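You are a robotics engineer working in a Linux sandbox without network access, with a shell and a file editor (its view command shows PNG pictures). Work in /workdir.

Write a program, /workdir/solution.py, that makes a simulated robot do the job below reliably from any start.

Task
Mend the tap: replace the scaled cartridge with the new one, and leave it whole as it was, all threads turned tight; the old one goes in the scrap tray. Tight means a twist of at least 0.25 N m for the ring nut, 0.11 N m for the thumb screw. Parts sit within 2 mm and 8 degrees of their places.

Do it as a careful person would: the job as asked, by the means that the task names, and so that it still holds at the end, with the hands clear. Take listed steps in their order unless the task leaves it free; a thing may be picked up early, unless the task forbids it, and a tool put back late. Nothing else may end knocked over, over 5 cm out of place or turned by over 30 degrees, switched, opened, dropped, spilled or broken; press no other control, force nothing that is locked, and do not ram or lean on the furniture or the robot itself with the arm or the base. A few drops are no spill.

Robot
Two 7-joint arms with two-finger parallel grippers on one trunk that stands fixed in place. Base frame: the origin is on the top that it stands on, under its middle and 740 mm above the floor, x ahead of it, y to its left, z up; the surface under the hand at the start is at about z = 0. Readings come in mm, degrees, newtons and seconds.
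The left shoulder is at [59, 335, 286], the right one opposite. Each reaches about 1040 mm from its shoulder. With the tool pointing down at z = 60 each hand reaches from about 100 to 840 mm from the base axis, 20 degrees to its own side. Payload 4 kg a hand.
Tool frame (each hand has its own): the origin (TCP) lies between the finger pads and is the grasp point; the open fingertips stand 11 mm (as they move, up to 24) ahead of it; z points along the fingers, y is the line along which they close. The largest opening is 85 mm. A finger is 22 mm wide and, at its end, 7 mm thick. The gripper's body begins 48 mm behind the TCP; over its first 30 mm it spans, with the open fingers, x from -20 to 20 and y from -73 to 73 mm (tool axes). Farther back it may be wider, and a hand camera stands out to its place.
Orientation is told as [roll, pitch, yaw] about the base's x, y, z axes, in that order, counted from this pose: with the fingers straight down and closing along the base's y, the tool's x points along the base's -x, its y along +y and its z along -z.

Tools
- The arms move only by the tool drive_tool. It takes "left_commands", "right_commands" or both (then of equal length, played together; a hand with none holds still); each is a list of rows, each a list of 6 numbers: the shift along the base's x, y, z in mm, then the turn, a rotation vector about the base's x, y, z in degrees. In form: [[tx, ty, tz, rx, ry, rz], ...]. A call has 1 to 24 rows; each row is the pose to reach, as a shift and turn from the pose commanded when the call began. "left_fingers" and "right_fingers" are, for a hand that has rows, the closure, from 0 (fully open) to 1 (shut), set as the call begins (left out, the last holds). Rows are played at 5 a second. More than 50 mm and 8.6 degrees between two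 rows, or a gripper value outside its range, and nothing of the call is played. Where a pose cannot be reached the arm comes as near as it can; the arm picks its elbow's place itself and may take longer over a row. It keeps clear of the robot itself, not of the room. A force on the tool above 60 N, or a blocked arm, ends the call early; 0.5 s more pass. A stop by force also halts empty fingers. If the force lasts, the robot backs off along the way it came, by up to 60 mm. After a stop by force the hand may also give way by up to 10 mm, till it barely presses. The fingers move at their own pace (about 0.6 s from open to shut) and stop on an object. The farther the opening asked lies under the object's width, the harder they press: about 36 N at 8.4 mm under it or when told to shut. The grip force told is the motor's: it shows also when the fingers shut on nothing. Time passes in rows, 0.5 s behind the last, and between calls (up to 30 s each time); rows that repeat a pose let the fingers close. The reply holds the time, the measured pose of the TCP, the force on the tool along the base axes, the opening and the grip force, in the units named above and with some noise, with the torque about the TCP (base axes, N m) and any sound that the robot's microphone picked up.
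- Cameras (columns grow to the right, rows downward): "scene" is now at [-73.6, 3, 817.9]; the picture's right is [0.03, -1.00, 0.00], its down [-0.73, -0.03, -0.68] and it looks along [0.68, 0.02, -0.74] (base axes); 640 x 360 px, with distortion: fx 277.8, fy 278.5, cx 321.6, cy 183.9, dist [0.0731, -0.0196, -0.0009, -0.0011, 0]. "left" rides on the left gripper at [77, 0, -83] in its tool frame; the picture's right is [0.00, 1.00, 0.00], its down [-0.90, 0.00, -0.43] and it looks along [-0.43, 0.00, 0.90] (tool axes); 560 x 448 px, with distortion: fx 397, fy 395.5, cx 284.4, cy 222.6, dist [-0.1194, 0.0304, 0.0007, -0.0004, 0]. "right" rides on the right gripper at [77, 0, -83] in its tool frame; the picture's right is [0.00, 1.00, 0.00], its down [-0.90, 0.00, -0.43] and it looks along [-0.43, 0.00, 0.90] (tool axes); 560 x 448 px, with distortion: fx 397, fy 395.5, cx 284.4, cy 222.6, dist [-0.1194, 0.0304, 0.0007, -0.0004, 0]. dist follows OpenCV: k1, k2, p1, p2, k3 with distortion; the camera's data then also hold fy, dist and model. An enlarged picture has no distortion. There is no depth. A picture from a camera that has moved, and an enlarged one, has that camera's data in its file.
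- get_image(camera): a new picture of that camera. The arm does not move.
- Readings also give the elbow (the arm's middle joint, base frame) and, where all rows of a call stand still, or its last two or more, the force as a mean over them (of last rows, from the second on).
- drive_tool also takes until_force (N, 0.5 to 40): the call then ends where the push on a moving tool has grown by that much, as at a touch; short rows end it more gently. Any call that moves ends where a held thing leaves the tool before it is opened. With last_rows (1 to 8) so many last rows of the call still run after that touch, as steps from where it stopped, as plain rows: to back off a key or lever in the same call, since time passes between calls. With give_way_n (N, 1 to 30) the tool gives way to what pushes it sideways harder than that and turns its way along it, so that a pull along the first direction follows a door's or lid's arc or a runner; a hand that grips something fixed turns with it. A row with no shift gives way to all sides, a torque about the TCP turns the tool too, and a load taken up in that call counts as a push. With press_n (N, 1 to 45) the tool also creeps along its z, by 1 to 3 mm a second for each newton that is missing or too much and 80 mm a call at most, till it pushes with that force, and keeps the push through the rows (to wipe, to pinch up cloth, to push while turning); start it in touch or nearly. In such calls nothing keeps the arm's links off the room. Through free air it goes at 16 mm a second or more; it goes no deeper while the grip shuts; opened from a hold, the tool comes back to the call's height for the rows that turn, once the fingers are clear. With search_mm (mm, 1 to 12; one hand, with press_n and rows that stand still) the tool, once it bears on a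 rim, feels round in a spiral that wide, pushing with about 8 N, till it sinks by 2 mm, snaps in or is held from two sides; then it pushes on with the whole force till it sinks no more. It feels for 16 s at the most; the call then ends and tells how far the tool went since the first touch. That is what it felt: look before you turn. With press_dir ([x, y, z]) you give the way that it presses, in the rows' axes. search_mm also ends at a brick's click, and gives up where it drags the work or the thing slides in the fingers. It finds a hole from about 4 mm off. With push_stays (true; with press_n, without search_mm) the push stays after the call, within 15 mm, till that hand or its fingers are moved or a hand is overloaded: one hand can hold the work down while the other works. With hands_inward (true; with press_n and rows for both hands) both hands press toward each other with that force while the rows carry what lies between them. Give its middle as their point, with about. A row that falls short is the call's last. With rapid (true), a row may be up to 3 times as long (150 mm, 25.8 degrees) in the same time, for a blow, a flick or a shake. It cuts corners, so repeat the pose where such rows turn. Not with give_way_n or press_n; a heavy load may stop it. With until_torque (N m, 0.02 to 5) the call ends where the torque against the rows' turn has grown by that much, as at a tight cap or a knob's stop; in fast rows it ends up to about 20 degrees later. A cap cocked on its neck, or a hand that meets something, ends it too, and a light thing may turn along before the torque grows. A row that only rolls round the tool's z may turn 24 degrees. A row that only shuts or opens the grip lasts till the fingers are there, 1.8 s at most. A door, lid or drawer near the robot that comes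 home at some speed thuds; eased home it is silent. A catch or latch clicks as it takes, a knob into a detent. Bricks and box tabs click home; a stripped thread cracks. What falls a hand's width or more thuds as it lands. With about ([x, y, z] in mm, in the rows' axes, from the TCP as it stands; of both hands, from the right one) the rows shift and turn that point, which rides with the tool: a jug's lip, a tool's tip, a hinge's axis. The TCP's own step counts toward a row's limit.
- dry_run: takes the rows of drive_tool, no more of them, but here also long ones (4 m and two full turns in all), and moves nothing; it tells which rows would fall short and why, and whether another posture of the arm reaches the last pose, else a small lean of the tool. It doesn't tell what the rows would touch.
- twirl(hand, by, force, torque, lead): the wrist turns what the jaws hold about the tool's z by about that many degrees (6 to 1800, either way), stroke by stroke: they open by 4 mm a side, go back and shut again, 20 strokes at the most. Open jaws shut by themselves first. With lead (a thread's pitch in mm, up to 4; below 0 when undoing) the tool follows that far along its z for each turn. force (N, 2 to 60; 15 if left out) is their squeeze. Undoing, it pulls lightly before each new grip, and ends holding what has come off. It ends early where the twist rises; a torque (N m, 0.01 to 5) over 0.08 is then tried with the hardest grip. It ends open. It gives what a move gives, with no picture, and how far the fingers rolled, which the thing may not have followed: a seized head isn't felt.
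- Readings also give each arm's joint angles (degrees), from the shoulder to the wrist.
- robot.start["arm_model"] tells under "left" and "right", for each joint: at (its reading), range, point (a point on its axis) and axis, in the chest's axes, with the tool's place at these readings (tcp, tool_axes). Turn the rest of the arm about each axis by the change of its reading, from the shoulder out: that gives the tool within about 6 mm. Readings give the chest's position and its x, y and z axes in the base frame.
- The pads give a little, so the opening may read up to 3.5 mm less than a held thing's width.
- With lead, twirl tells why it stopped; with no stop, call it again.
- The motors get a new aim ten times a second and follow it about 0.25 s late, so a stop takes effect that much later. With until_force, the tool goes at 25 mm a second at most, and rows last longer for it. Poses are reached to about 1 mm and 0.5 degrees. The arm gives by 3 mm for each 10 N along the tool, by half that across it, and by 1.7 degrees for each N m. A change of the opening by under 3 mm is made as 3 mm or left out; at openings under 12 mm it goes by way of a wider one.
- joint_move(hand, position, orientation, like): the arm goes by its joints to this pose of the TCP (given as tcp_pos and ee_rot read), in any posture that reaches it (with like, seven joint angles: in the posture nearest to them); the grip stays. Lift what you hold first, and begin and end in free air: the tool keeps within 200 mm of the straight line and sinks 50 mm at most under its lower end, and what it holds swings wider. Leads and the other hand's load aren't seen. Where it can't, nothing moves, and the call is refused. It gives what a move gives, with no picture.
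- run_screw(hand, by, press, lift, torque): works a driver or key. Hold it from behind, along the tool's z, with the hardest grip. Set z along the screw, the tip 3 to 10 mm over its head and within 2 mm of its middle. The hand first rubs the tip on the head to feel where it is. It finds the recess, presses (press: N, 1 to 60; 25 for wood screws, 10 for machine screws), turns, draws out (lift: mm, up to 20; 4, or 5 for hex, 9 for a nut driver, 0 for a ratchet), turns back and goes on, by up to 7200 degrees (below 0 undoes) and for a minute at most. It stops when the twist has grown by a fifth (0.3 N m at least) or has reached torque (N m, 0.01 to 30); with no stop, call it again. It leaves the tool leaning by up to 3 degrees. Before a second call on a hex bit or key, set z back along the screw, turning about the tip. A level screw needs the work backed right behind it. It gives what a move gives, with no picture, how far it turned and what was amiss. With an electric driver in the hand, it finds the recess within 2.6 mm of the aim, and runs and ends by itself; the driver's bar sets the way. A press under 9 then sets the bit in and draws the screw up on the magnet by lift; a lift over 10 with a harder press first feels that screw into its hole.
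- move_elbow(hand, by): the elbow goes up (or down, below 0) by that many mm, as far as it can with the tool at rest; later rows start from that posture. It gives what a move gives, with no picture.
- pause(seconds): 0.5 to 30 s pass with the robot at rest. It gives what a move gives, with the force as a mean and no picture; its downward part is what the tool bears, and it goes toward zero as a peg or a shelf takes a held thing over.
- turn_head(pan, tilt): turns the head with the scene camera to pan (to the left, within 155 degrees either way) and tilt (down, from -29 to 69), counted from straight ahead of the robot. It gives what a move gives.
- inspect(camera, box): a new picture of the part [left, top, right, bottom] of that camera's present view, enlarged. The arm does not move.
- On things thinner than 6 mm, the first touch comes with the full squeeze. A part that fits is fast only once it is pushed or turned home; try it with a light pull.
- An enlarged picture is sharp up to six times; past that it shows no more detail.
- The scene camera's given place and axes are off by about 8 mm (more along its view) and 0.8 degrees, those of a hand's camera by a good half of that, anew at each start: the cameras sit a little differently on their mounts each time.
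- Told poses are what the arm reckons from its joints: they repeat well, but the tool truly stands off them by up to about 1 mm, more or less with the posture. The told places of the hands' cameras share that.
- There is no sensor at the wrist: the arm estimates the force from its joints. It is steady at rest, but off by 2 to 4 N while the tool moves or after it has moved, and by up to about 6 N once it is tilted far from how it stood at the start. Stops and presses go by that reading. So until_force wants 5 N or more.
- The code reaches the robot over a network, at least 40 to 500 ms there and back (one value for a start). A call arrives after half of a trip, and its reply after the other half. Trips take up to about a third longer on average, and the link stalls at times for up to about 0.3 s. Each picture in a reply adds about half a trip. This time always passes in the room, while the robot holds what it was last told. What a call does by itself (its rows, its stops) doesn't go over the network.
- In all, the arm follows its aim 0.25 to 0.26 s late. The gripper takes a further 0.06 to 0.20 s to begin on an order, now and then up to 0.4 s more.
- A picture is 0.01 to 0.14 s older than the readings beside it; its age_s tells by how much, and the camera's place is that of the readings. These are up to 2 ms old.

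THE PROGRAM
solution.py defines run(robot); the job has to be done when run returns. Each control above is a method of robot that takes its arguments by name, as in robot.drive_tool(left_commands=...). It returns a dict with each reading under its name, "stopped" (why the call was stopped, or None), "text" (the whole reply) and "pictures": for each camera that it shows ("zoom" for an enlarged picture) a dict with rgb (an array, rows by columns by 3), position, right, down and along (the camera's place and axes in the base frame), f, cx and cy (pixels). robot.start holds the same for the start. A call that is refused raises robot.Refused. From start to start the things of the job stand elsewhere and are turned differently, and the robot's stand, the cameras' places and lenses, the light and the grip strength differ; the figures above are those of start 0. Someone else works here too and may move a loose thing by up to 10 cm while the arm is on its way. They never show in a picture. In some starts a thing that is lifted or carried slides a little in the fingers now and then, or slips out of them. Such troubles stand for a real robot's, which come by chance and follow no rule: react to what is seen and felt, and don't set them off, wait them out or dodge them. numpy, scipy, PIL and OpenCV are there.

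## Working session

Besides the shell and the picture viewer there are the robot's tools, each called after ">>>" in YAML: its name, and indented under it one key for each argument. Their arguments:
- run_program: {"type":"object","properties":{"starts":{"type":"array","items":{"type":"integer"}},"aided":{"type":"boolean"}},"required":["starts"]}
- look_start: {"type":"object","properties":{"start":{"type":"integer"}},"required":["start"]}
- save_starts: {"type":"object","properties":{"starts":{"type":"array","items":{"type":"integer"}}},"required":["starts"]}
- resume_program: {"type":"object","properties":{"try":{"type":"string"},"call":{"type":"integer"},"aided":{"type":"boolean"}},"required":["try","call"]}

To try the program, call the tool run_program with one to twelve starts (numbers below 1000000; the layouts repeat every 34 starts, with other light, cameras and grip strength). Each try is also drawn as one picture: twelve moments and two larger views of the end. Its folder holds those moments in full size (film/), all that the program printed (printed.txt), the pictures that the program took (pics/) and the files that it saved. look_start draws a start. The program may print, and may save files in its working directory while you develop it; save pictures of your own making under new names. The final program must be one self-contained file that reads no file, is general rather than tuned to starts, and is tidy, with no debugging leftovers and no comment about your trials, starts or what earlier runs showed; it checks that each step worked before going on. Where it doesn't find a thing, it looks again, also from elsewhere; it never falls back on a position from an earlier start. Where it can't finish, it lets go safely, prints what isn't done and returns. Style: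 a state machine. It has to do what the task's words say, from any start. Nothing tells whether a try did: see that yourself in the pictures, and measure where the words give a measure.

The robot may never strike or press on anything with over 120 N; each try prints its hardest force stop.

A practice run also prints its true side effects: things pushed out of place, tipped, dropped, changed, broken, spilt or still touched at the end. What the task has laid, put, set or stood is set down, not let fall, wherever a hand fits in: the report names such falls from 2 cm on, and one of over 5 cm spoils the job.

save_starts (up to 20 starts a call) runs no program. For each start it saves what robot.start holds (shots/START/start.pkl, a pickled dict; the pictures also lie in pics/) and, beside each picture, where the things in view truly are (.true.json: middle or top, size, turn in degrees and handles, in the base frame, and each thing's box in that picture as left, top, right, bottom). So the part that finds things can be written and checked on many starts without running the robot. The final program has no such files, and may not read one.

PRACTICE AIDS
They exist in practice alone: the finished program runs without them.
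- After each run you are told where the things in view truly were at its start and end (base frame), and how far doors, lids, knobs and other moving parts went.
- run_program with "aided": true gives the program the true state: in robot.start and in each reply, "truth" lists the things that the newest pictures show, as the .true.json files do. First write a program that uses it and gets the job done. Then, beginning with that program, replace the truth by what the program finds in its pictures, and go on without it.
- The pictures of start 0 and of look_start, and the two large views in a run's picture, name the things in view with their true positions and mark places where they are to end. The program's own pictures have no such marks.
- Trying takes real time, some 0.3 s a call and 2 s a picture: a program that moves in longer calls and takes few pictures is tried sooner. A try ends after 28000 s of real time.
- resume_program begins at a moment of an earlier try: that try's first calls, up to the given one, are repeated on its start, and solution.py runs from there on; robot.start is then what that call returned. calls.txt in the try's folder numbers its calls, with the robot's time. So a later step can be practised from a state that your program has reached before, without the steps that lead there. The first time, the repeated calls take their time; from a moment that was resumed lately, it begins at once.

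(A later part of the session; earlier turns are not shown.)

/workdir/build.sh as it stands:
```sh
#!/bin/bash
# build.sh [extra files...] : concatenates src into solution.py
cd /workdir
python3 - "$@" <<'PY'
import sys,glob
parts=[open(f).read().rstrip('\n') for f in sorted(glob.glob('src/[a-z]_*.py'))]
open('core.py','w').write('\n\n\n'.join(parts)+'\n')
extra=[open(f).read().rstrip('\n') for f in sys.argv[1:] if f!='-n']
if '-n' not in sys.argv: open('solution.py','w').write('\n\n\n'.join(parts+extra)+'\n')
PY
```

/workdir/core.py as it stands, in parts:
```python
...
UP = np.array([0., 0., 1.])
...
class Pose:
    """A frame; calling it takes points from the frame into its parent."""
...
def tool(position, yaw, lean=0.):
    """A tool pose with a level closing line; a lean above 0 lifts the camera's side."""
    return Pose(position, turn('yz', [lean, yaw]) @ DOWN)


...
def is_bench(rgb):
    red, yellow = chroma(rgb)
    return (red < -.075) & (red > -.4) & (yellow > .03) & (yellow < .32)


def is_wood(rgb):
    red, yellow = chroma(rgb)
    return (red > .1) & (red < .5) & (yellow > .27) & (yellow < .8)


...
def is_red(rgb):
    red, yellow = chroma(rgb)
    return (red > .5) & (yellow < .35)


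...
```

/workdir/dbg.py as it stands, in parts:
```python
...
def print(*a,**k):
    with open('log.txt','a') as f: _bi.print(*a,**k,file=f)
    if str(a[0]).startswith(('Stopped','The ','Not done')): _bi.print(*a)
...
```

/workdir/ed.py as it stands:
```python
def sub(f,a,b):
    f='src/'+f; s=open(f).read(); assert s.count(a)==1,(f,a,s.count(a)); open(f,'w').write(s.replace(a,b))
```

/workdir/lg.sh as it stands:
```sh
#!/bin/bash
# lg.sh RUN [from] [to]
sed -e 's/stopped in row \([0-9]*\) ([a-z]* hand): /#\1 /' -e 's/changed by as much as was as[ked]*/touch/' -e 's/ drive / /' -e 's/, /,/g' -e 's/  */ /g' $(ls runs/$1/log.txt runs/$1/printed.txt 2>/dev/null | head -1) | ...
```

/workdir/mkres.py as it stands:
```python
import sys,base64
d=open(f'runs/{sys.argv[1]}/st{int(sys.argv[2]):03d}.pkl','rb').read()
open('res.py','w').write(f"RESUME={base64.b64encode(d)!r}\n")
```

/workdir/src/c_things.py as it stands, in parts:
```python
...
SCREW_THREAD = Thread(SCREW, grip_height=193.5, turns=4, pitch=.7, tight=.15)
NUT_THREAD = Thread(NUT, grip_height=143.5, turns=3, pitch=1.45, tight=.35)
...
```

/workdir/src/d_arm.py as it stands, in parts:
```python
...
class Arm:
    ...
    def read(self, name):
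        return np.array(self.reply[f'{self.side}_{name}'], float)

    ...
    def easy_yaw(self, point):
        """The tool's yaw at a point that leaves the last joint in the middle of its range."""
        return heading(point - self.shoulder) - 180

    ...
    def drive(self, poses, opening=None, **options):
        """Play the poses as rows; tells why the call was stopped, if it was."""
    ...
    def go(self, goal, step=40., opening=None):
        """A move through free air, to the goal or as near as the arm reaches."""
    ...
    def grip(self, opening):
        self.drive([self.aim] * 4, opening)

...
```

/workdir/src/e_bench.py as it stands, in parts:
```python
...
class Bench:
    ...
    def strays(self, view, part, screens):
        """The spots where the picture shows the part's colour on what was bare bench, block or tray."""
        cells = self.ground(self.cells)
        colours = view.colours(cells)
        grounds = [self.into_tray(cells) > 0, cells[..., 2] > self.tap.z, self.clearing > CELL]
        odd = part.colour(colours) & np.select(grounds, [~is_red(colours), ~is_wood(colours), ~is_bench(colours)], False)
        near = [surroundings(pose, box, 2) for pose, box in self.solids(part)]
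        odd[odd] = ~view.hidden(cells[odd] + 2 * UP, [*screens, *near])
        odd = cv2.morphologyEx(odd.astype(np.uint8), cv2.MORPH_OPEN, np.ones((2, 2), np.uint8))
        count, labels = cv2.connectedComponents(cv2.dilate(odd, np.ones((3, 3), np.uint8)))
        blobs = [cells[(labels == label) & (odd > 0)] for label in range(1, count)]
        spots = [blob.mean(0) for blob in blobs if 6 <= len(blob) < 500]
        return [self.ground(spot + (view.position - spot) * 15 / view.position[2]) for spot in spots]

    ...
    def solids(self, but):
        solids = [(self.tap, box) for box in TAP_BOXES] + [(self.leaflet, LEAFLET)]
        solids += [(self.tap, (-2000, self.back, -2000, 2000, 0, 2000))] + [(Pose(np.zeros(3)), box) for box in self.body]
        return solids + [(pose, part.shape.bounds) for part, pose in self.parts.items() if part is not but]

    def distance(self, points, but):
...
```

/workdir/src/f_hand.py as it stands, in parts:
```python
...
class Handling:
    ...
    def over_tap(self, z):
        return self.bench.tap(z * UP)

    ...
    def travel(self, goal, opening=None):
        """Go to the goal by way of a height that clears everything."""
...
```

```bash
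cd /workdir && cat > x2.py <<'E'
from ed import sub
sub('e_bench.py', """        odd = part.colour(colours) & np.select(grounds, [~is_red(colours), ~is_wood(colours), ~is_bench(colours)], False)
""", """        odd = part.colour(colours) & ~np.select(grounds, [is_red(colours), is_wood(colours), is_bench(colours)], True)
""")
sub('e_bench.py', """2000, 0, 2000))] + [(Pose(np.zeros(3)), box) for box in self.body]
""", """2000, 0, 2000))]
        solids += [(Pose(np.zeros(3)), box) for box in self.body]
""")
E
python3 x2.py && cp -r src src_056 && ./build.sh dbg.py && python3 -c "import core" && df -h /workdir | tail -1; du -sh runs
```

```text
/dev/vda        252G  6.0G   76G   8% /
4.2G	runs
```

>>> run_program:
  starts: [58,59,62,65,66,70,73,83,95,97,80,69]
  aided: true

```text
start 58: the program ran to its end; ended at 940 s after 394 calls; force stops 0; side effects: none; picture: runs/057_start58/film.png
truly, at the start (base frame, mm): new cartridge middle [338.0, -148.0, 36.0], turned -144.0 degrees; mixer handle middle [600.0, -3.0, 162.0], turned 0.0 degrees; dome cover middle [600.0, 30.0, 131.0], turned 0.0 degrees; thumb screw middle [600.0, 30.0, 169.0], turned 0.0 degrees; scrap top [890.0, 0.0, 4.0], turned 0.0 degrees; cartridge holder middle [385.0, 0.0, 9.0], turned 0.0 degrees
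truly, at the end (base frame, mm): new cartridge middle [600.0, 30.0, 128.0], turned 180.0 degrees; mixer handle middle [600.0, -4.0, 162.0], turned 0.0 degrees; dome cover middle [600.0, 30.0, 131.0], turned -1.0 degrees; thumb screw middle [600.0, 30.0, 169.0], turned 61.0 degrees; scaled cartridge middle [892.0, 0.0, 40.0], turned 1.0 degrees; scrap top [890.0, 0.0, 4.0], turned 0.0 degrees; cartridge holder middle [385.0, 0.0, 9.0], turned 0.0 degrees; tap leaflet middle [689.0, 323.0, 133.0], turned -7.0 degrees; scrap tray middle [890.0, 0.0, 15.0], turned 0.0 degrees
The tap is mended.
detours: ['put on the ring nut>park', 'park the ring nut>put_on', 'put on the ring nut>fetch', 'fetch the ring nut>put_on', 'tighten the ring nut>tighten']

start 59: the program ran to its end; ended at 957 s after 366 calls; force stops 0; side effects: none; picture: runs/057_start59/film.png
truly, at the start (base frame, mm): new cartridge middle [526.0, -65.0, 36.0], turned 138.0 degrees; mixer handle middle [600.0, -3.0, 162.0], turned 0.0 degrees; dome cover middle [600.0, 30.0, 131.0], turned 0.0 degrees; thumb screw middle [600.0, 30.0, 169.0], turned 0.0 degrees; scrap top [890.0, 0.0, 4.0], turned 0.0 degrees; tap leaflet middle [669.0, 323.0, 133.0], turned -10.0 degrees; cartridge holder middle [385.0, 0.0, 9.0], turned 0.0 degrees
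truly, at the end (base frame, mm): new cartridge middle [600.0, 30.0, 128.0], turned 180.0 degrees; mixer handle middle [600.0, -3.0, 162.0], turned 0.0 degrees; dome cover middle [600.0, 30.0, 131.0], turned 0.0 degrees; thumb screw middle [600.0, 30.0, 169.0], turned 61.0 degrees; scaled cartridge middle [888.0, 0.0, 40.0], turned -11.0 degrees; scrap top [890.0, 0.0, 4.0], turned 0.0 degrees; cartridge holder middle [385.0, 0.0, 9.0], turned 0.0 degrees; tap leaflet middle [669.0, 323.0, 133.0], turned -10.0 degrees; scrap tray middle [890.0, 0.0, 15.0], turned 0.0 degrees
The tap is mended.
detours: []

start 62: the program ran to its end; ended at 882 s after 348 calls; force stops 0; side effects: none; picture: runs/057_start62/film.png
truly, at the start (base frame, mm): new cartridge middle [490.0, 2.0, 36.0], turned 13.0 degrees; mixer handle middle [600.0, -3.0, 162.0], turned 0.0 degrees; dome cover middle [600.0, 30.0, 131.0], turned 0.0 degrees; thumb screw middle [600.0, 30.0, 169.0], turned 0.0 degrees; scrap top [890.0, 0.0, 4.0], turned 0.0 degrees; cartridge holder middle [385.0, 0.0, 9.0], turned 0.0 degrees; tap leaflet middle [506.0, 272.0, 133.0], turned 2.0 degrees
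truly, at the end (base frame, mm): new cartridge middle [601.0, 30.0, 128.0], turned 180.0 degrees; mixer handle middle [600.0, -3.0, 162.0], turned 0.0 degrees; dome cover middle [600.0, 30.0, 131.0], turned -1.0 degrees; thumb screw middle [600.0, 30.0, 169.0], turned 13.0 degrees; scaled cartridge middle [886.0, -9.0, 39.0], turned -19.0 degrees; scrap top [890.0, 0.0, 4.0], turned 0.0 degrees; tap leaflet middle [506.0, 272.0, 133.0], turned 2.0 degrees; cartridge holder middle [385.0, 0.0, 9.0], turned 0.0 degrees; scrap tray middle [890.0, 0.0, 15.0], turned 0.0 degrees
The tap is mended.
detours: []

start 65: the program ran to its end; ended at 842 s after 362 calls; force stops 0; side effects: none; picture: runs/057_start65/film.png
truly, at the start (base frame, mm): new cartridge middle [466.0, 65.0, 36.0], turned 111.0 degrees; mixer handle middle [600.0, -3.0, 162.0], turned 0.0 degrees; dome cover middle [600.0, 30.0, 131.0], turned 0.0 degrees; thumb screw middle [600.0, 30.0, 169.0], turned 0.0 degrees; scrap top [890.0, 0.0, 4.0], turned 0.0 degrees; tap leaflet middle [500.0, 310.0, 133.0], turned -11.0 degrees; cartridge holder middle [385.0, 0.0, 9.0], turned 0.0 degrees
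truly, at the end (base frame, mm): new cartridge middle [600.0, 30.0, 128.0], turned 180.0 degrees; mixer handle middle [601.0, -3.0, 162.0], turned 1.0 degrees; dome cover middle [600.0, 30.0, 131.0], turned 0.0 degrees; thumb screw middle [600.0, 30.0, 169.0], turned 4.0 degrees; scaled cartridge middle [892.0, 10.0, 39.0], turned -20.0 degrees; scrap top [890.0, 0.0, 4.0], turned 0.0 degrees; cartridge holder middle [385.0, 0.0, 9.0], turned 0.0 degrees; tap leaflet middle [500.0, 310.0, 133.0], turned -11.0 degrees; scrap tray middle [890.0, 0.0, 15.0], turned 0.0 degrees
The tap is mended.
detours: ['tighten the ring nut>tighten']

start 66: the program ran to its end; ended at 1221 s after 461 calls; force stops 0; side effects: mt worn was dropped, not set down; picture: runs/057_start66/film.png
truly, at the start (base frame, mm): new cartridge middle [395.0, -142.0, 36.0], turned -18.0 degrees; mixer handle middle [600.0, -3.0, 162.0], turned 0.0 degrees; dome cover middle [600.0, 30.0, 131.0], turned 0.0 degrees; thumb screw middle [600.0, 30.0, 169.0], turned 0.0 degrees; scrap top [890.0, 0.0, 4.0], turned 0.0 degrees; cartridge holder middle [385.0, 0.0, 9.0], turned 0.0 degrees
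truly, at the end (base frame, mm): new cartridge middle [600.0, 30.0, 128.0], turned 0.0 degrees; mixer handle middle [600.0, -4.0, 162.0], turned 0.0 degrees; dome cover middle [600.0, 30.0, 131.0], turned 5.0 degrees; thumb screw middle [600.0, 30.0, 169.0], turned 56.0 degrees; scaled cartridge middle [840.0, -34.0, 32.0], turned 5.0 degrees; scrap top [887.0, -1.0, 4.0], turned 0.0 degrees; cartridge holder middle [385.0, 0.0, 9.0], turned 0.0 degrees; tap leaflet middle [723.0, 300.0, 133.0], turned 6.0 degrees; scrap tray middle [887.0, -1.0, 15.0], turned 0.0 degrees
Stopped: the scaled cartridge is nowhere to be seen.
Not done: scrap the scaled cartridge
detours: ['scrap the scaled cartridge>recover', 'recover the scaled cartridge>fetch', 'put on the ring nut>park', 'park the ring nut>recover', 'recover the ring nut>fetch', 'fetch the ring nut>put_on']

start 70: the program ran to its end; ended at 775 s after 344 calls; force stops 0; side effects: none; picture: runs/057_start70/film.png
truly, at the start (base frame, mm): new cartridge middle [230.0, 345.0, 36.0], turned -113.0 degrees; mixer handle middle [347.0, 250.0, 162.0], turned -90.0 degrees; dome cover middle [380.0, 250.0, 131.0], turned -90.0 degrees; thumb screw middle [380.0, 250.0, 169.0], turned -90.0 degrees; scrap top [350.0, -40.0, 4.0], turned -90.0 degrees; scrap tray middle [350.0, -40.0, 15.0], turned -90.0 degrees; cartridge holder middle [350.0, 465.0, 9.0], turned -90.0 degrees; tap leaflet middle [665.0, 145.0, 133.0], turned -97.0 degrees
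truly, at the end (base frame, mm): mixer handle middle [347.0, 249.0, 162.0], turned -89.0 degrees; dome cover middle [380.0, 250.0, 131.0], turned -90.0 degrees; thumb screw middle [380.0, 250.0, 169.0], turned -35.0 degrees; scaled cartridge middle [351.0, -39.0, 40.0], turned -131.0 degrees; scrap top [350.0, -40.0, 4.0], turned -90.0 degrees; cartridge holder middle [350.0, 465.0, 9.0], turned -90.0 degrees; tap leaflet middle [665.0, 145.0, 133.0], turned -97.0 degrees; scrap tray middle [350.0, -40.0, 15.0], turned -90.0 degrees
The tap is mended.
detours: []

start 73: the program ran to its end; ended at 789 s after 344 calls; force stops 0; side effects: none; picture: runs/057_start73/film.png
truly, at the start (base frame, mm): new cartridge middle [448.0, 109.0, 33.0], turned 81.0 degrees; mixer handle middle [500.0, -3.0, 162.0], turned 0.0 degrees; dome cover middle [500.0, 30.0, 131.0], turned 0.0 degrees; thumb screw middle [500.0, 30.0, 169.0], turned 0.0 degrees; scrap top [790.0, 0.0, 4.0], turned 0.0 degrees; cartridge holder middle [285.0, 0.0, 9.0], turned 0.0 degrees; tap leaflet middle [585.0, 332.0, 133.0], turned -2.0 degrees
truly, at the end (base frame, mm): new cartridge middle [500.0, 30.0, 128.0], turned -1.0 degrees; mixer handle middle [500.0, -3.0, 162.0], turned 0.0 degrees; dome cover middle [500.0, 30.0, 131.0], turned 0.0 degrees; thumb screw middle [500.0, 30.0, 169.0], turned 56.0 degrees; scaled cartridge middle [768.0, -6.0, 39.0], turned -11.0 degrees; scrap top [790.0, 0.0, 4.0], turned 0.0 degrees; cartridge holder middle [285.0, 0.0, 9.0], turned 0.0 degrees; tap leaflet middle [585.0, 332.0, 133.0], turned -2.0 degrees; scrap tray middle [790.0, 0.0, 15.0], turned 0.0 degrees
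The tap is mended.
detours: []

start 83: the program ran to its end; ended at 838 s after 344 calls; force stops 0; side effects: none; picture: runs/057_start83/film.png
truly, at the start (base frame, mm): new cartridge middle [432.0, -105.0, 36.0], turned 4.0 degrees; mixer handle middle [347.0, -250.0, 162.0], turned -90.0 degrees; dome cover middle [380.0, -250.0, 131.0], turned -90.0 degrees; thumb screw middle [380.0, -250.0, 169.0], turned -90.0 degrees; scrap top [350.0, -540.0, 4.0], turned -90.0 degrees; scrap tray middle [350.0, -540.0, 15.0], turned -90.0 degrees; cartridge holder middle [350.0, -35.0, 9.0], turned -90.0 degrees; tap leaflet middle [658.0, -278.0, 133.0], turned -103.0 degrees
truly, at the end (base frame, mm): new cartridge middle [380.0, -250.0, 128.0], turned -90.0 degrees; mixer handle middle [347.0, -249.0, 162.0], turned -90.0 degrees; dome cover middle [380.0, -250.0, 131.0], turned -90.0 degrees; thumb screw middle [380.0, -250.0, 169.0], turned -73.0 degrees; scaled cartridge middle [352.0, -539.0, 40.0], turned -141.0 degrees; scrap top [350.0, -540.0, 4.0], turned -90.0 degrees; tap leaflet middle [658.0, -278.0, 133.0], turned -103.0 degrees; cartridge holder middle [350.0, -35.0, 9.0], turned -90.0 degrees; scrap tray middle [350.0, -540.0, 15.0], turned -90.0 degrees
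The tap is mended.
detours: []

start 95: the program ran to its end; ended at 820 s after 343 calls; force stops 0; side effects: none; picture: runs/057_start95/film.png
truly, at the start (base frame, mm): new cartridge middle [242.0, 250.0, 36.0], turned -176.0 degrees; mixer handle middle [347.0, 250.0, 162.0], turned -90.0 degrees; dome cover middle [380.0, 250.0, 131.0], turned -90.0 degrees; thumb screw middle [380.0, 250.0, 169.0], turned -90.0 degrees; scrap top [350.0, -40.0, 4.0], turned -90.0 degrees; cartridge holder middle [350.0, 465.0, 9.0], turned -90.0 degrees; tap leaflet middle [687.0, 166.0, 133.0], turned -93.0 degrees; scrap tray middle [350.0, -40.0, 15.0], turned -90.0 degrees
truly, at the end (base frame, mm): mixer handle middle [346.0, 251.0, 162.0], turned -91.0 degrees; dome cover middle [380.0, 250.0, 131.0], turned -89.0 degrees; thumb screw middle [380.0, 250.0, 169.0], turned -30.0 degrees; scaled cartridge middle [352.0, -42.0, 40.0], turned -130.0 degrees; scrap top [350.0, -40.0, 4.0], turned -90.0 degrees; cartridge holder middle [350.0, 465.0, 9.0], turned -90.0 degrees; tap leaflet middle [687.0, 166.0, 133.0], turned -93.0 degrees; scrap tray middle [350.0, -40.0, 15.0], turned -90.0 degrees
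The tap is mended.
detours: []

start 97: the program ran to its end; ended at 792 s after 347 calls; force stops 0; side effects: none; picture: runs/057_start97/film.png
truly, at the start (base frame, mm): new cartridge middle [395.0, -118.0, 36.0], turned -2.0 degrees; mixer handle middle [347.0, -250.0, 162.0], turned -90.0 degrees; dome cover middle [380.0, -250.0, 131.0], turned -90.0 degrees; thumb screw middle [380.0, -250.0, 169.0], turned -90.0 degrees; scrap top [350.0, -540.0, 4.0], turned -90.0 degrees; tap leaflet middle [632.0, -250.0, 133.0], turned -95.0 degrees; scrap tray middle [350.0, -540.0, 15.0], turned -90.0 degrees; cartridge holder middle [350.0, -35.0, 9.0], turned -90.0 degrees
truly, at the end (base frame, mm): mixer handle middle [346.0, -249.0, 162.0], turned -90.0 degrees; dome cover middle [380.0, -250.0, 131.0], turned -89.0 degrees; thumb screw middle [380.0, -250.0, 169.0], turned -34.0 degrees; scaled cartridge middle [352.0, -541.0, 40.0], turned -140.0 degrees; scrap top [350.0, -540.0, 4.0], turned -90.0 degrees; tap leaflet middle [632.0, -250.0, 133.0], turned -95.0 degrees; cartridge holder middle [350.0, -35.0, 9.0], turned -90.0 degrees; scrap tray middle [350.0, -540.0, 15.0], turned -90.0 degrees
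The tap is mended.
detours: []

start 80: the program ran to its end; ended at 886 s after 374 calls; force stops 0; side effects: none; picture: runs/057_start80/film.png
truly, at the start (base frame, mm): new cartridge middle [225.0, -174.0, 36.0], turned -175.0 degrees; mixer handle middle [500.0, -3.0, 162.0], turned 0.0 degrees; dome cover middle [500.0, 30.0, 131.0], turned 0.0 degrees; thumb screw middle [500.0, 30.0, 169.0], turned 0.0 degrees; scrap top [790.0, 0.0, 4.0], turned 0.0 degrees; tap leaflet middle [423.0, 288.0, 133.0], turned 6.0 degrees; cartridge holder middle [285.0, 0.0, 9.0], turned 0.0 degrees
truly, at the end (base frame, mm): new cartridge middle [500.0, 30.0, 128.0], turned 179.0 degrees; mixer handle middle [500.0, -4.0, 162.0], turned 1.0 degrees; dome cover middle [500.0, 30.0, 131.0], turned -5.0 degrees; thumb screw middle [500.0, 30.0, 169.0], turned 61.0 degrees; scaled cartridge middle [792.0, 10.0, 39.0], turned -20.0 degrees; scrap top [790.0, 0.0, 4.0], turned 0.0 degrees; tap leaflet middle [423.0, 288.0, 133.0], turned 6.0 degrees; cartridge holder middle [285.0, 0.0, 9.0], turned 0.0 degrees; scrap tray middle [790.0, 0.0, 15.0], turned 0.0 degrees
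The tap is mended.
detours: ['tighten the ring nut>tighten']

start 69: the program ran to its end; ended at 877 s after 341 calls; force stops 0; side effects: none; picture: runs/057_start69/film.png
truly, at the start (base frame, mm): new cartridge middle [422.0, 106.0, 36.0], turned -97.0 degrees; mixer handle middle [600.0, -3.0, 162.0], turned 0.0 degrees; dome cover middle [600.0, 30.0, 131.0], turned 0.0 degrees; thumb screw middle [600.0, 30.0, 169.0], turned 0.0 degrees; scrap top [890.0, 0.0, 4.0], turned 0.0 degrees; cartridge holder middle [385.0, 0.0, 9.0], turned 0.0 degrees; tap leaflet middle [573.0, 281.0, 133.0], turned 5.0 degrees
truly, at the end (base frame, mm): new cartridge middle [600.0, 30.0, 128.0], turned -179.0 degrees; mixer handle middle [601.0, -4.0, 162.0], turned 1.0 degrees; dome cover middle [600.0, 30.0, 131.0], turned 0.0 degrees; thumb screw middle [600.0, 30.0, 169.0], turned 60.0 degrees; scaled cartridge middle [891.0, 3.0, 40.0], turned -19.0 degrees; scrap top [890.0, 0.0, 4.0], turned 0.0 degrees; tap leaflet middle [573.0, 281.0, 133.0], turned 5.0 degrees; cartridge holder middle [385.0, 0.0, 9.0], turned 0.0 degrees; scrap tray middle [890.0, 0.0, 15.0], turned 0.0 degrees
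The tap is mended.
detours: []
```

```bash
cd /workdir && ./lg.sh 057_start66 "== take off the scaled" "== fetch the new" | grep -v "locate" | cut -c1-170 | head -50; echo; ./lg.sh 057_start66 "== put on the ring" "== tighten the ring" | grep -v "locate\|identify.*None"| cut -c1-170 | head -40
```

```text
== take off the scaled cartridge c134 t338 j[10.0,30.0,-6.0,119.0,7.0,31.0,9.0]
 close True 20.8 39.1 [-150.0,39.9] ([-33.55,-0.0,58.4],[-30.0,40.0,-180.0])
== scrap the scaled cartridge c142 t361 j[37.0,29.0,2.0,102.0,14.0,10.0,-19.0]
 tray False [900.8,3.2,0.1] y0.0 t0.0 true [890.0,0.0,4.0]
== recover the scaled cartridge c145 t365 j[21.0,64.0,-6.0,25.0,8.0,50.0,-4.0]
 [367] p[888.6,-1.1,236.0] r[-0.1,40.1,-159.9] F[-1.5,-2.8,-1.6] w45.6 heard: thud 
== fetch the scaled cartridge c146 t367 j[21.0,64.0,-6.0,25.0,8.0,50.0,-4.0]
 strays [[836.0,139.0,0.0],[911.0,-232.0,0.0],[862.0,-22.0,4.0],[865.0,168.0,0.0],[901.0,135.0,0.0],[942.0,180.0,0.0],[972.0,-331.0,0.0],[1010.0,249.0,0.0]]
 identify [862.0,-22.0,4.0] None [0.23,0.26,0.2,0.3] true [840.0,-34.0,32.0] y5.0 t61
 identify [901.0,135.0,0.0] [919.4,118.8,15.1] y-63.8 t89.8 [0.15,0.5,0.22,0.59] true [840.0,-34.0,32.0] y5.0 t61
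 identify [904.0,151.0,0.0] None [0.01,0.01,0.01,0.01] true [840.0,-34.0,32.0] y5.0 t61
 identify [836.0,139.0,0.0] None [0.31,0.31,0.29,0.31] true [840.0,-34.0,32.0] y5.0 t61
 identify [865.0,168.0,0.0] [902.4,129.0,15.1] y129.3 t90.1 [0.06,0.49,0.17,0.59] true [840.0,-34.0,32.0] y5.0 t61
 identify [880.0,156.0,0.0] None [0.01,0.01,0.01,0.01] true [840.0,-34.0,32.0] y5.0 t61
 identify [830.0,129.0,0.0] None [0.33,0.24,0.32,0.26] true [840.0,-34.0,32.0] y5.0 t61
 strays [[586.0,109.0,0.0],[805.0,-159.0,0.0],[805.0,170.0,0.0],[908.0,-218.0,0.0],[865.0,-21.0,4.0],[858.0,-59.0,0.0],[860.0,173.0,0.0],[910.0,192.0,0.0]]
 identify [865.0,-21.0,4.0] None [0.11,0.25,0.13,0.22] true [840.0,-34.0,32.0] y5.0 t61
 identify [858.0,-59.0,0.0] None [0.15,0.27,0.17,0.25] true [840.0,-34.0,32.0] y5.0 t61
 identify [805.0,-159.0,0.0] None [0.23,0.33,0.27,0.32] true [840.0,-34.0,32.0] y5.0 t61
 identify [805.0,170.0,0.0] None [0.03,0.26,0.08,0.3] true [840.0,-34.0,32.0] y5.0 t61
 identify [656.0,65.0,0.0] None [0.23,0.0,0.27,0.0] true [840.0,-34.0,32.0] y5.0 t61
 strays [[776.0,30.0,0.0],[860.0,-19.0,4.0],[914.0,-44.0,0.0],[968.0,-252.0,0.0],[1116.0,-244.0,0.0]]
 identify [914.0,-44.0,0.0] None [0.09,0.17,0.19,0.23] true [840.0,-34.0,32.0] y5.0 t61
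 identify [860.0,-19.0,4.0] None [0.18,0.21,0.26,0.4] true [840.0,-34.0,32.0] y5.0 t61
 identify [968.0,-252.0,0.0] None [0.19,0.36,0.25,0.36] true [840.0,-34.0,32.0] y5.0 t61
 identify [776.0,30.0,0.0] None [0.08,0.16,0.23,0.45] true [840.0,-34.0,32.0] y5.0 t61
 identify [992.0,-251.0,0.0] None [0.27,0.25,0.24,0.31] true [840.0,-34.0,32.0] y5.0 t61
 strays [[182.0,-85.0,0.0],[240.0,-105.0,0.0],[250.0,-41.0,0.0],[289.0,-111.0,0.0],[297.0,-83.0,0.0],[361.0,18.0,0.0],[456.0,155.0,0.0],[683.0,-341.0,0.0],[652.0,4.0,36.0
 identify [652.0,4.0,36.0] None [0.14,0.26,0.15,0.26] true [840.0,-34.0,32.0] y5.0 t61
 identify [456.0,155.0,0.0] None [0.1,0.07,0.16,0.07] true [840.0,-34.0,32.0] y5.0 t61
 identify [648.0,-217.0,0.0] None [0.19,0.26,0.21,0.35] true [840.0,-34.0,32.0] y5.0 t61
 identify [361.0,18.0,0.0] None [0.1,0.12,0.17,0.17] true [840.0,-34.0,32.0] y5.0 t61
 identify [608.0,43.0,0.0] None [0.08,0.0,0.15,0.0] true [840.0,-34.0,32.0] y5.0 t61
 strays [[368.0,37.0,0.0],[370.0,-25.0,0.0],[369.0,10.0,0.0],[369.0,62.0,0.0],[406.0,64.0,0.0],[450.0,-35.0,0.0],[531.0,-406.0,0.0]]
 identify [531.0,-406.0,0.0] None [0.25,0.32,0.26,0.31] true [840.0,-34.0,32.0] y5.0 t61
 identify [450.0,-35.0,0.0] None [0.09,0.41,0.08,0.42] true [840.0,-34.0,32.0] y5.0 t61
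 identify [370.0,-25.0,0.0] [352.0,-65.1,15.2] y60.4 t90.1 [0.18,0.45,0.2,0.45] true [840.0,-34.0,32.0] y5.0 t61
 identify [369.0,-34.0,0.0] None [0.14,0.28,0.15,0.46] true [840.0,-34.0,32.0] y5.0 t61
 identify [369.0,10.0,0.0] None [0.08,0.28,0.1,0.29] true [840.0,-34.0,32.0] y5.0 t61
 identify [650.0,-167.0,0.0] None [0.18,0.2,0.22,0.22] true [840.0,-34.0,32.0] y5.0 t61
 strays [[459.0,154.0,0.0]]
 identify [459.0,154.0,0.0] None [0.11,0.13,0.16,0.3] true [840.0,-34.0,32.0] y5.0 t61
 identify [700.0,295.0,0.0] None [0.34,0.26,0.36,0.08] true [840.0,-34.0,32.0] y5.0 t61
 strays [[157.0,57.0,0.0],[358.0,2.0,0.0],[394.0,-376.0,0.0],[458.0,154.0,0.0],[547.0,-5.0,36.0]]
 identify [358.0,2.0,0.0] None [0.19,0.2,0.19,0.41] true [840.0,-34.0,32.0] y5.0 t61
 identify [547.0,-5.0,36.0] None [0.2,0.27,0.19,0.38] true [840.0,-34.0,32.0] y5.0 t61
 identify [458.0,154.0,0.0] None [0.19,0.13,0.13,0.23] true [840.0,-34.0,32.0] y5.0 t61
 identify [157.0,57.0,0.0] [152.1,8.7,15.1] y-86.3 t90.0 [0.28,0.46,0.28,0.46] true [840.0,-34.0,32.0] y5.0 t61
 identify [149.0,44.0,0.0] None [0.01,0.01,0.01,0.01] true [840.0,-34.0,32.0] y5.0 t61
 identify [394.0,7.0,0.0] None [0.21,0.25,0.38,0.38] true [840.0,-34.0,32.0] y5.0 t61

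== put on the ring nut c283 t763 j[14.0,30.0,0.0,119.0,-0.0,31.0,6.0]
 held [-0.18,0.01,27.12] [-110.2,-0.3,-179.9] => [599.4,31.5,208.5] y-74.9 t0.0 [0.83,0.82] true [600.0,31.0,218.0] y-180.0 t1
 [777] p[600.5,31.0,154.2] r[-0.1,0.1,-144.8] F[-1.6,0.2,1.1] w43.2 #11 touch 
 [778] p[600.5,31.1,154.2] r[-0.1,0.0,-144.8] F[-1.8,0.3,0.9] w43.2 #5 touch 
 [786] 8 p[600.7,31.3,153.9] r[0.1,-0.7,-144.3] F[-0.5,0.4,0.7] w43.2 #6 it sank and bears again,or i 
== park the ring nut c292 t788 j[33.0,54.0,-3.0,42.0,2.0,85.0,1.0]
 [792] p[500.1,-118.4,236.5] r[-0.4,-0.1,-152.8] F[-0.8,1.0,0.2] w0.0 #6 the held thing left the tool; heard: thud
stopped 
== recover the ring nut c294 t792 j[24.0,28.0,-3.0,83.0,1.0,69.0,1.0]
== fetch the ring nut c295 t794 j[24.0,28.0,-3.0,83.0,1.0,69.0,1.0]
 strays [[532.0,-69.0,0.0]]
 identify [528.0,-72.0,0.0] [528.0,-73.0,0.3] y0.0 t0.0 [0.8,0.17,0.49] true [528.0,-74.0,10.0] y175.0 t0
 identify [528.0,-73.0,0.0] [528.0,-73.3,0.3] y0.0 t0.0 [0.85,0.24,0.53] true [528.0,-74.0,10.0] y175.0 t0
 sight [528.4,-73.2,0.3] y0.0 t0.0 [0.78] true [528.0,-74.0,10.0] y175.0 t0
 sight [528.5,-73.4,0.3] y0.0 t0.0 [0.78] true [528.0,-74.0,10.0] y175.0 t0
 close True 44.0 38.2 [-119.7,15.0] ([-3.62,0.0,27.39],[-59.8,15.0,180.0])
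== put on the ring nut c308 t816 j[12.0,39.0,-14.0,103.0,-0.0,27.0,38.0]
 held [-3.32,0.07,27.34] [-59.8,14.0,179.9] => [600.2,31.7,209.0] y-30.1 t1.2 [0.82,0.82] true [600.0,31.0,218.0] y144.0 t1
 [829] p[597.6,29.3,151.7] r[-0.1,13.8,-150.3] F[0.8,-1.0,-0.7] w44.0 #13 touch 
```

```bash
cd /workdir && ./lg.sh 057_start58 "== fetch the ring" "== fetch the dome" | grep -v "locate\|identify.*None"| cut -c1-170 | head -50; for s in 58 59 62 65 80 83; do echo "## $s"; grep -h "twirl" runs/057_start$s/log.txt | sed 's/.*\[\([0-9]*\)\] twirl/\1/' | cut -c1-200; done; grep twirl runs/057_start65/calls.txt | cut -c1-400
```

```text
== fetch the ring nut c178 t410 j[32.0,54.0,-5.0,43.0,4.0,84.0,-15.0]
 strays [[424.0,-205.0,-0.0]]
 identify [420.0,-210.0,-0.0] [418.8,-210.1,-0.1] y0.0 t0.0 [0.76,0.24,0.52] true [420.0,-210.0,10.0] y163.0 t0
 sight [419.7,-210.2,-0.1] y-90.0 t0.0 [0.72] true [420.0,-210.0,10.0] y163.0 t0
 sight [419.9,-210.0,-0.1] y-90.0 t0.0 [0.77] true [420.0,-210.0,10.0] y163.0 t0
 close True 43.7 30.8 [-160.0,0.1] ([-0.05,0.0,24.6],[-110.0,0.1,180.0])
== put on the ring nut c190 t429 j[14.0,31.0,-5.0,118.0,4.0,32.0,-3.0]
 held [-0.07,0.04,24.57] [-110.0,-0.1,180.0] => [599.4,30.5,210.9] y-75.0 t0.0 [0.81,0.81] true [600.0,30.0,220.0] y179.0 t0
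 [443] p[600.0,30.6,150.9] r[0.1,-0.1,-145.0] F[-0.3,-1.9,0.8] w43.3 #11 touch 
 [444] p[600.0,30.6,150.9] r[0.0,-0.1,-145.0] F[-0.7,-1.9,0.6] w43.3 #4 touch 
 [450] 8 p[599.7,30.3,150.7] r[-0.1,1.1,-145.5] F[-1.7,-1.7,-0.4] w43.3 #6 it sank and bears again,or i 
== park the ring nut c199 t453 j[31.0,54.0,-8.0,42.0,7.0,84.0,-2.0]
 held [0.42,0.06,25.92] [-110.0,-0.4,179.9] => [420.2,-194.7,38.4] y-90.0 t0.7 [0.8,0.82] true [419.0,-195.0,47.0] y166.0 t1
 [465] p[420.1,-194.9,27.3] r[-0.1,-0.2,-160.0] F[-1.9,-2.0,0.0] w43.3 #10 touch 
 sight [419.7,-195.2,-0.1] y-90.0 t0.0 [0.72] true [420.0,-195.0,10.0] y166.0 t0
== put on the ring nut c209 t468 j[16.0,31.0,-5.0,116.0,5.0,33.0,-5.0]
== fetch the ring nut c209 t468 j[16.0,31.0,-5.0,116.0,5.0,33.0,-5.0]
 strays [[424.0,-190.0,-0.0]]
 identify [420.0,-195.0,-0.0] [419.6,-195.0,-0.1] y0.0 t0.0 [0.75,0.23,0.51] true [420.0,-195.0,10.0] y166.0 t0
 sight [419.6,-195.2,-0.1] y-90.0 t0.0 [0.72] true [420.0,-195.0,10.0] y166.0 t0
 sight [419.6,-195.1,-0.1] y-90.0 t0.0 [0.79] true [420.0,-195.0,10.0] y166.0 t0
 close True 43.3 30.5 [-160.1,-0.1] ([-0.21,-0.0,25.4],[-109.9,-0.1,-180.0])
== put on the ring nut c221 t487 j[17.0,31.0,-5.0,117.0,5.0,32.0,-6.0]
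 held [0.08,0.03,28.31] [-109.9,-0.6,-180.0] => [600.3,30.6,207.8] y-75.0 t0.9 [0.44,0.82] true [600.0,30.0,217.0] y-179.0 t0
 [501] p[600.2,30.6,152.3] r[0.2,-0.5,-145.1] F[-0.9,-2.6,-0.8] w43.3 #13 touch 
== tighten the ring nut c228 t503 j[31.0,56.0,-9.0,47.0,8.0,79.0,-2.0]
 [509] p[599.3,30.4,166.3] r[-0.1,-0.1,-145.1] F[-1.7,-1.0,2.6] w28.8 #10 touch 
 [510] p[599.8,30.4,166.3] r[-0.1,-0.1,-145.1] F[-1.2,-2.2,0.4] w28.8 #3 touch 
 [512] 8 p[599.8,30.4,166.3] r[0.0,0.1,-145.1] F[-3.6,-4.0,7.8] w28.8 
 feel ring nut (8,) 4.84
 [622] p[600.1,30.6,161.8] r[-0.1,0.1,134.7] F[-1.3,-2.2,0.2] w28.3 #10 touch 
 [623] 8 p[600.3,30.8,161.7] r[-0.2,0.1,134.7] F[-3.2,-3.4,8.7] w28.8 
 feel ring nut (4,) 0.24
== tighten the ring nut c267 t624 j[35.0,54.0,4.0,46.0,-3.0,80.0,-77.0]
 [630] p[600.4,30.4,161.6] r[0.2,0.0,135.1] F[0.7,-2.7,0.5] w28.3 #11 touch 
 [631] 8 p[600.8,30.8,161.5] r[-0.1,0.1,135.1] F[0.7,-2.4,7.6] w28.3 
 feel ring nut (8,) 0.04
 [674] twirl p[600.2,30.8,142.3] r[0.0,0.0,-105.7] F[0.2,-2.1,0.2] w64.9 the twist at the wrist rose to the torque asked for 
 [681] p[599.4,30.1,161.9] r[0.0,0.0,-105.7] F[-1.8,-1.9,1.8] w27.5 #9 touch 
 [683] 8 p[599.6,30.1,161.8] r[0.0,0.1,-105.6] F[-3.6,-3.3,8.1] w27.9 
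 feel ring nut (4,) 0.34
## 58
674  p[600.2, 30.8, 142.3] r[0.0, 0.0, -105.7] F[0.2, -2.1, 0.2] w64.9 the twist at the wrist rose to the torque asked for  
924  p[599.9, 30.1, 192.7] r[0.0, -0.1, -107.6] F[-1.3, 0.2, -1.1] w29.6 the twist at the wrist rose to the torque asked for  
## 59
629  p[599.6, 30.6, 142.7] r[0.1, -0.1, -107.2] F[-0.2, 1.5, 1.6] w65.2 the twist at the wrist rose to the torque asked for  
940  p[599.6, 30.2, 192.5] r[0.0, 0.0, -108.5] F[0.9, 0.9, -0.6] w29.6 the twist at the wrist rose to the torque asked for  
## 62
594  p[599.9, 30.5, 142.6] r[0.0, 0.0, -108.7] F[0.3, -1.4, 1.9] w65.1 the twist at the wrist rose to the torque asked for  
864  p[599.8, 30.1, 193.4] r[0.0, -0.1, -109.9] F[0.0, -0.3, 1.1] w29.7 the twist at the wrist rose to the torque asked for  
## 65
596  p[599.6, 28.9, 142.9] r[0.0, 0.3, -104.4] F[1.0, -1.5, -1.2] w64.8 the twist at the wrist rose to the torque asked for  
827  p[599.9, 29.1, 192.3] r[-0.1, -0.1, -105.1] F[0.7, 0.8, 0.0] w29.6 the twist at the wrist rose to the torque asked for  
## 80
608  p[499.7, 30.5, 143.3] r[0.0, 0.2, -100.2] F[0.8, -1.0, 0.7] w65.2 the twist at the wrist rose to the torque asked for  
871  p[500.3, 31.2, 192.3] r[0.0, 0.2, -106.0] F[1.9, -0.6, -0.9] w29.6 the twist at the wrist rose to the torque asked for  
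## 83
573  p[380.6, -248.8, 142.7] r[0.0, 0.0, -131.1] F[-0.7, 0.1, 0.2] w66.0 the twist at the wrist rose to the torque asked for  
821  p[381.0, -248.5, 192.5] r[0.0, -0.1, -129.6] F[-0.7, -0.4, -0.4] w29.6 the twist at the wrist rose to the torque asked for  
231 537.8 s twirl
253 596.1 s twirl
349 826.6 s twirl
```

```bash
cd /workdir && for d in runs/057_start* runs/045_start*; do echo "$(basename $d) $(grep 'feel thumb' $d/log.txt | awk '{printf "%s ", $NF}') | $(grep 'feel ring' $d/log.txt | awk '{printf "%s ", $NF}') | $(grep -o "'thumb screw': '[^']*'" $d/log.txt | tail -1) $(grep -o "'mixer handle': '[^']*'" $d/log.txt | tail -1 | grep -o 'y[-0-9.]*') grip $(grep 'close True' $d/log.txt | head -1 | awk '{print $4}')"; done; grep -l "twirl" *.py | head; sed -n '225,235p;345,352p' runs/057_start65/calls.txt
```

```text
057_start58 -0.3 2.9 0.1  | 4.84 0.24 0.04 0.34  | 'thumb screw': '[600.0, 30.0, 169.0] y61.0 t0' y0.0 grip 30.2
057_start59 -0.3 2.8 0.1  | 4.64 0.24  | 'thumb screw': '[600.0, 30.0, 169.0] y61.0 t0' y0.0 grip 36.2
057_start62 0.3 2.5 -0.1  | 4.44 0.14  | 'thumb screw': '[600.0, 30.0, 169.0] y13.0 t0' y0.0 grip 38.5
057_start65 -0.6 2.6 -0.2  | 4.54 0.14 -0.06 0.14  | 'thumb screw': '[600.0, 30.0, 169.0] y4.0 t0' y1.0 grip 40.1
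057_start66 0.1 3.0 0.1  | 4.94 0.24  | 'thumb screw': '[600.0, 30.0, 169.0] y56.0 t0' y0.0 grip 39.2
057_start69 -0.3 2.6 -0.2  | 4.64 -0.06  | 'thumb screw': '[600.0, 30.0, 169.0] y60.0 t0' y1.0 grip 30.6
057_start70 -0.4 3.0 0.3  | 4.74 0.34  | 'thumb screw': '[380.0, 250.0, 169.0] y-35.0 t0' y-89.0 grip 37.3
057_start73 -0.7 2.8 0.1  | 4.74 0.34  | 'thumb screw': '[500.0, 30.0, 169.0] y56.0 t0' y0.0 grip 31.8
057_start80 -0.5 2.9 -0.2  | 4.44 -0.06 0.14 -0.16  | 'thumb screw': '[500.0, 30.0, 169.0] y61.0 t0' y1.0 grip 36.4
057_start83 -0.6 2.8 0.2  | 4.84 0.44  | 'thumb screw': '[380.0, -250.0, 169.0] y-73.0 t0' y-90.0 grip 30.9
057_start95 0.1 2.6 -0.4  | 4.44 -0.16  | 'thumb screw': '[380.0, 250.0, 169.0] y-30.0 t0' y-91.0 grip 36.2
057_start97 -0.8 2.6 -0.2  | 4.64 -0.16  | 'thumb screw': '[380.0, -250.0, 169.0] y-34.0 t0' y-90.0 grip 40.4
045_start10 -0.1 2.4 0.0  | 4.64 0.14  | 'thumb screw': '[600.0, 30.0, 169.0] y43.0 t0' y-2.0 grip 37.9
045_start11 -0.4 2.7 0.1  | 4.54 0.14  | 'thumb screw': '[600.0, 30.0, 169.0] y-2.0 t0' y-1.0 grip 39.9
045_start13 0.1 2.8 0.2  | 4.74 0.04  | 'thumb screw': '[600.0, 30.0, 169.0] y56.0 t0' y-1.0 grip 38.7
045_start14 -0.6 2.9 0.1  | 4.54 0.04  | 'thumb screw': '[600.0, 30.0, 169.0] y3.0 t0' y-1.0 grip 35.6
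045_start16 0.1 2.6 -0.2  | 4.24 -0.16  | 'thumb screw': '[600.0, 30.0, 169.0] y36.0 t0' y1.0 grip 41.1
045_start17 0.2 2.7 0.1  | 4.64 0.14  | 'thumb screw': '[600.0, 30.0, 169.0] y18.0 t0' y0.0 grip 41.4
aided.py
core.py
e11.py
e2.py
e3.py
e5.py
e7.py
e9.py
solution.py
225 507.1 s drive_tool
226 510.7 s drive_tool
227 514.1 s drive_tool
228 517.6 s drive_tool
229 520.6 s drive_tool
230 521.6 s drive_tool
231 537.8 s twirl
232 539.4 s drive_tool
233 540.3 s drive_tool
234 542.1 s drive_tool
235 544.6 s drive_tool
345 807.8 s drive_tool
346 811.2 s drive_tool
347 814.3 s drive_tool
348 815.3 s drive_tool
349 826.6 s twirl
350 828.0 s drive_tool
351 829.1 s drive_tool
352 830.8 s drive_tool
```

```bash
cd /workdir && grep -n "twirl" e*.py | cut -c1-220; grep -il "twirl\|twist" runs/0[0-2]*/printed.txt | head -20; for f in $(grep -il "twist" runs/0[01]*/printed.txt); do echo "## $f"; grep -i "twist\|rolled" $f | cut -c1-260 | head -8; done | head -70
```

```text
e11.py:22:        o=b.call('twirl',hand=h,by=1800,force=20,lead=0.7,torque=0.18); b.show(h,'twirl'); tail(o); tr('handle','thumb')
e2.py:20:    o=b.call('twirl',hand=h,by=-720,force=20,lead=-1.0); b.show(h,'twirl'); tail(o)
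e3.py:9:        o=b.call('twirl',hand=h,by=-720,force=20,lead=-0.7); b.show(h,'twirl'); tail(o)
e5.py:20:        o=b.call('twirl',hand=h,by=-480,force=40,lead=-1.5); b.show(h,'twirl'); tail(o)
e7.py:40:        o=b.call('twirl',hand=h,by=1800,force=30,lead=1.5,torque=0.4); b.show(h,'twirl'); tail(o)
e9.py:16:        o=b.call('twirl',hand=h,by=1800,force=30,lead=1.5,torque=0.4); b.show(h,'twirl'); tail(o); tr('nut')
e9.py:35:        o=b.call('twirl',hand=h,by=1800,force=20,lead=0.7,torque=0.18); b.show(h,'twirl'); tail(o); tr('handle','thumb')
runs/005_start0/printed.txt
runs/006_start0/printed.txt
runs/008_start0/printed.txt
runs/010_start0/printed.txt
runs/012_start0/printed.txt
runs/014_start0/printed.txt
runs/017_start12/printed.txt
runs/017_start2/printed.txt
runs/017_start26/printed.txt
runs/023_start0/printed.txt
runs/023_start2/printed.txt
runs/024_start0/printed.txt
runs/024_start2/printed.txt
runs/024_start26/printed.txt
runs/024_start5/printed.txt
## runs/012_start0/printed.txt
   >> fingers rolled: 950.0 | strokes: 6
twirl t 640.9 p [600.5, 29.6, 145.5] r [-0.2, 0.0, 144.1] F [-0.2, -1.1, 0.2] T [0.28, -0.07, 0.04] w 65.6 g 0.1 j [36.1, 54.5, 7.0, 49.3, -5.9, 76.2, -66.5] stop the twist at the wrist rose to the torque asked for
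   >> fingers rolled: 126.0 | strokes: 3 | stopped: the twist at the wrist rose to the torque asked for
   >> fingers rolled: 940.0 | strokes: 6
twirl t 811.0 p [600.1, 30.2, 193.5] r [0.3, -0.1, 136.9] F [-2.1, -0.4, 0.4] T [0.06, -0.28, 0.02] w 30.4 g 0.1 j [36.3, 53.5, 8.5, 42.6, -6.9, 84.6, -73.6] stop the twist at the wrist rose to the torque asked for
   >> fingers rolled: 501.0 | strokes: 5 | stopped: the twist at the wrist rose to the torque asked for
## runs/014_start0/printed.txt
   >> fingers rolled: 940.0 | strokes: 6
twirl t 828.2 p [600.7, 30.0, 194.1] r [0.1, 0.0, 135.8] F [-1.5, -0.8, 0.5] T [0.1, -0.08, 0.08] w 30.4 g 0.1 j [36.5, 53.2, 9.0, 43.2, -7.3, 84.1, -74.5] stop the twist at the wrist rose to the torque asked for
   >> fingers rolled: 502.0 | strokes: 5 | stopped: the twist at the wrist rose to the torque asked for
## runs/017_start12/printed.txt
twirl        t 428 p [500.4, 30.4, 142.9] r [-0.2, -0.2, -101.3] F [-2.4, -0.9, -1.0] w 55.1 g 0.0 j [12, 59, -65, 72, 52, 80, 6] the twist at the wrist rose to the torque asked for  0.0
## runs/017_start2/printed.txt
twirl        t 434 p [380.2, 249.6, 144.3] r [0.0, -0.1, 174.9] F [-2.1, -0.8, -0.4] w 65.3 g 0.1 j [138, -42, 98, 123, 49, 61, -61] the twist at the wrist rose to the torque asked for  55.0
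## runs/017_start26/printed.txt
twirl        t 452 p [380.8, -250.5, 143.3] r [0.0, 0.2, 130.9] F [-1.1, -1.5, 0.2] w 65.6 g 0.0 j [-14, 21, -35, 121, 18, 43, -82] the twist at the wrist rose to the torque asked for  67.0
twirl        t 639 p [380.5, -250.2, 193.5] r [-0.2, 0.1, -143.2] F [0.0, -2.0, -0.5] w 29.6 g 0.0 j [-33, 22, -61, 116, 23, 55, -2] the twist at the wrist rose to the torque asked for  1.0
```

```bash
cd /workdir && grep "== check\|== fetch the dome" runs/057_start59/log.txt; cat > exp.py <<'E'
def _twist(j,thread,name):
    arm=j.arm; c=j.over_tap(thread.grip_height); y=arm.easy_yaw(c)+30
    j.travel(tool(c+30*UP,y),thread.part.width+14); arm.go(tool(c,y)); arm.grip(0); arm.grip(0)
    out=[]
    for k in [0,0,*range(2,12,2),*range(14,50,5)]:
        arm.drive([tool(c,y-k)]*4); r=arm.reply
        t={x['name']:x for x in r.get('truth',[])}.get(name,{})
        out.append(f"{k}:{arm.read('torque')[2]:.2f}/{t.get('yaw')}")
    arm.grip(thread.part.width+14); out.append(f"open:{arm.read('torque')[2]:.2f}")
    _bi.print(name,' '.join(out)); arm.go(tool(c+60*UP,y))
def EXPERIMENT(j):
    _twist(j,SCREW_THREAD,'thumb screw') if j.step>20 else _twist(j,NUT_THREAD,'ring nut')
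E
c=$(grep "== check" runs/057_start59/log.txt | grep -o " c[0-9]*" | tr -d ' c' | tail -1); echo $c; python3 mkres.py 057_start59 $c && ./build.sh dbg.py res.py exp.py
```

```text
== fetch the dome cover c259 t640 j[21.0, 59.0, -42.0, 45.0, 35.0, 85.0, 24.0]
== check c360 t950 j[26.0, 55.0, -24.0, 40.0, 20.0, 88.0, 30.0]
360
```

>>> resume_program:
  try: "057_start59"
  call: 360
  aided: true

```text
start 59: the program ran to its end; ended at 993 s after 26 calls; force stops 0; side effects: none; picture: runs/058_start59/film.png
truly, at the start (base frame, mm): new cartridge middle [526.0, -65.0, 36.0], turned 138.0 degrees; mixer handle middle [600.0, -3.0, 162.0], turned 0.0 degrees; dome cover middle [600.0, 30.0, 131.0], turned 0.0 degrees; thumb screw middle [600.0, 30.0, 169.0], turned 0.0 degrees; scrap top [890.0, 0.0, 4.0], turned 0.0 degrees; tap leaflet middle [669.0, 323.0, 133.0], turned -10.0 degrees; cartridge holder middle [385.0, 0.0, 9.0], turned 0.0 degrees
truly, at the end (base frame, mm): new cartridge middle [600.0, 30.0, 128.0], turned 180.0 degrees; mixer handle middle [600.0, -3.0, 162.0], turned 0.0 degrees; dome cover middle [600.0, 30.0, 131.0], turned 0.0 degrees; thumb screw middle [600.0, 30.0, 169.0], turned 59.0 degrees; scaled cartridge middle [888.0, 0.0, 40.0], turned -11.0 degrees; scrap top [890.0, 0.0, 4.0], turned 0.0 degrees; cartridge holder middle [385.0, 0.0, 9.0], turned 0.0 degrees; tap leaflet middle [669.0, 323.0, 133.0], turned -10.0 degrees; scrap tray middle [890.0, 0.0, 15.0], turned 0.0 degrees
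thumb screw 0:0.07/61.0 0:0.17/61.0 2:0.27/61.0 4:0.33/61.0 6:0.22/61.0 8:0.25/61.0 10:0.28/61.0 14:0.18/60.0 19:0.25/60.0 24:0.22/60.0 29:0.15/60.0 34:0.20/60.0 39:0.20/60.0 44:0.16/59.0 49:0.30/59.0 open:0.09
detours: []
```

```bash
cd /workdir && python3 mkres.py 057_start59 259 && ./build.sh dbg.py res.py exp.py && echo ok
```

```text
ok
```

>>> resume_program:
  try: "057_start59"
  call: 259
  aided: true

```text
start 59: the program ran to its end; ended at 684 s after 27 calls; force stops 0; side effects: none; picture: runs/059_start59/film.png
truly, at the start (base frame, mm): new cartridge middle [526.0, -65.0, 36.0], turned 138.0 degrees; mixer handle middle [600.0, -3.0, 162.0], turned 0.0 degrees; dome cover middle [600.0, 30.0, 131.0], turned 0.0 degrees; thumb screw middle [600.0, 30.0, 169.0], turned 0.0 degrees; scrap top [890.0, 0.0, 4.0], turned 0.0 degrees; tap leaflet middle [669.0, 323.0, 133.0], turned -10.0 degrees; cartridge holder middle [385.0, 0.0, 9.0], turned 0.0 degrees
truly, at the end (base frame, mm): new cartridge middle [600.0, 30.0, 129.0], turned 180.0 degrees; mixer handle middle [644.0, -179.0, 13.0], turned -29.0 degrees; ring nut middle [600.0, 30.0, 129.0], turned 161.0 degrees; dome cover middle [525.0, -165.0, 15.0], turned -1.0 degrees; thumb screw middle [661.0, -149.0, 20.0], turned 50.0 degrees; scrap top [890.0, 0.0, 4.0], turned 0.0 degrees; cartridge holder middle [385.0, 0.0, 9.0], turned 0.0 degrees; tap leaflet middle [669.0, 323.0, 133.0], turned -10.0 degrees; scrap tray middle [890.0, 0.0, 15.0], turned 0.0 degrees
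ring nut 0:-0.58/None 0:-0.40/None 2:0.47/None 4:0.59/None 6:0.49/None 8:0.54/None 10:0.26/None 14:0.19/None 19:0.19/None 24:0.26/None 29:0.55/None 34:0.42/None 39:0.22/None 44:-0.11/None 49:0.35/None open:-0.01
detours: []
```

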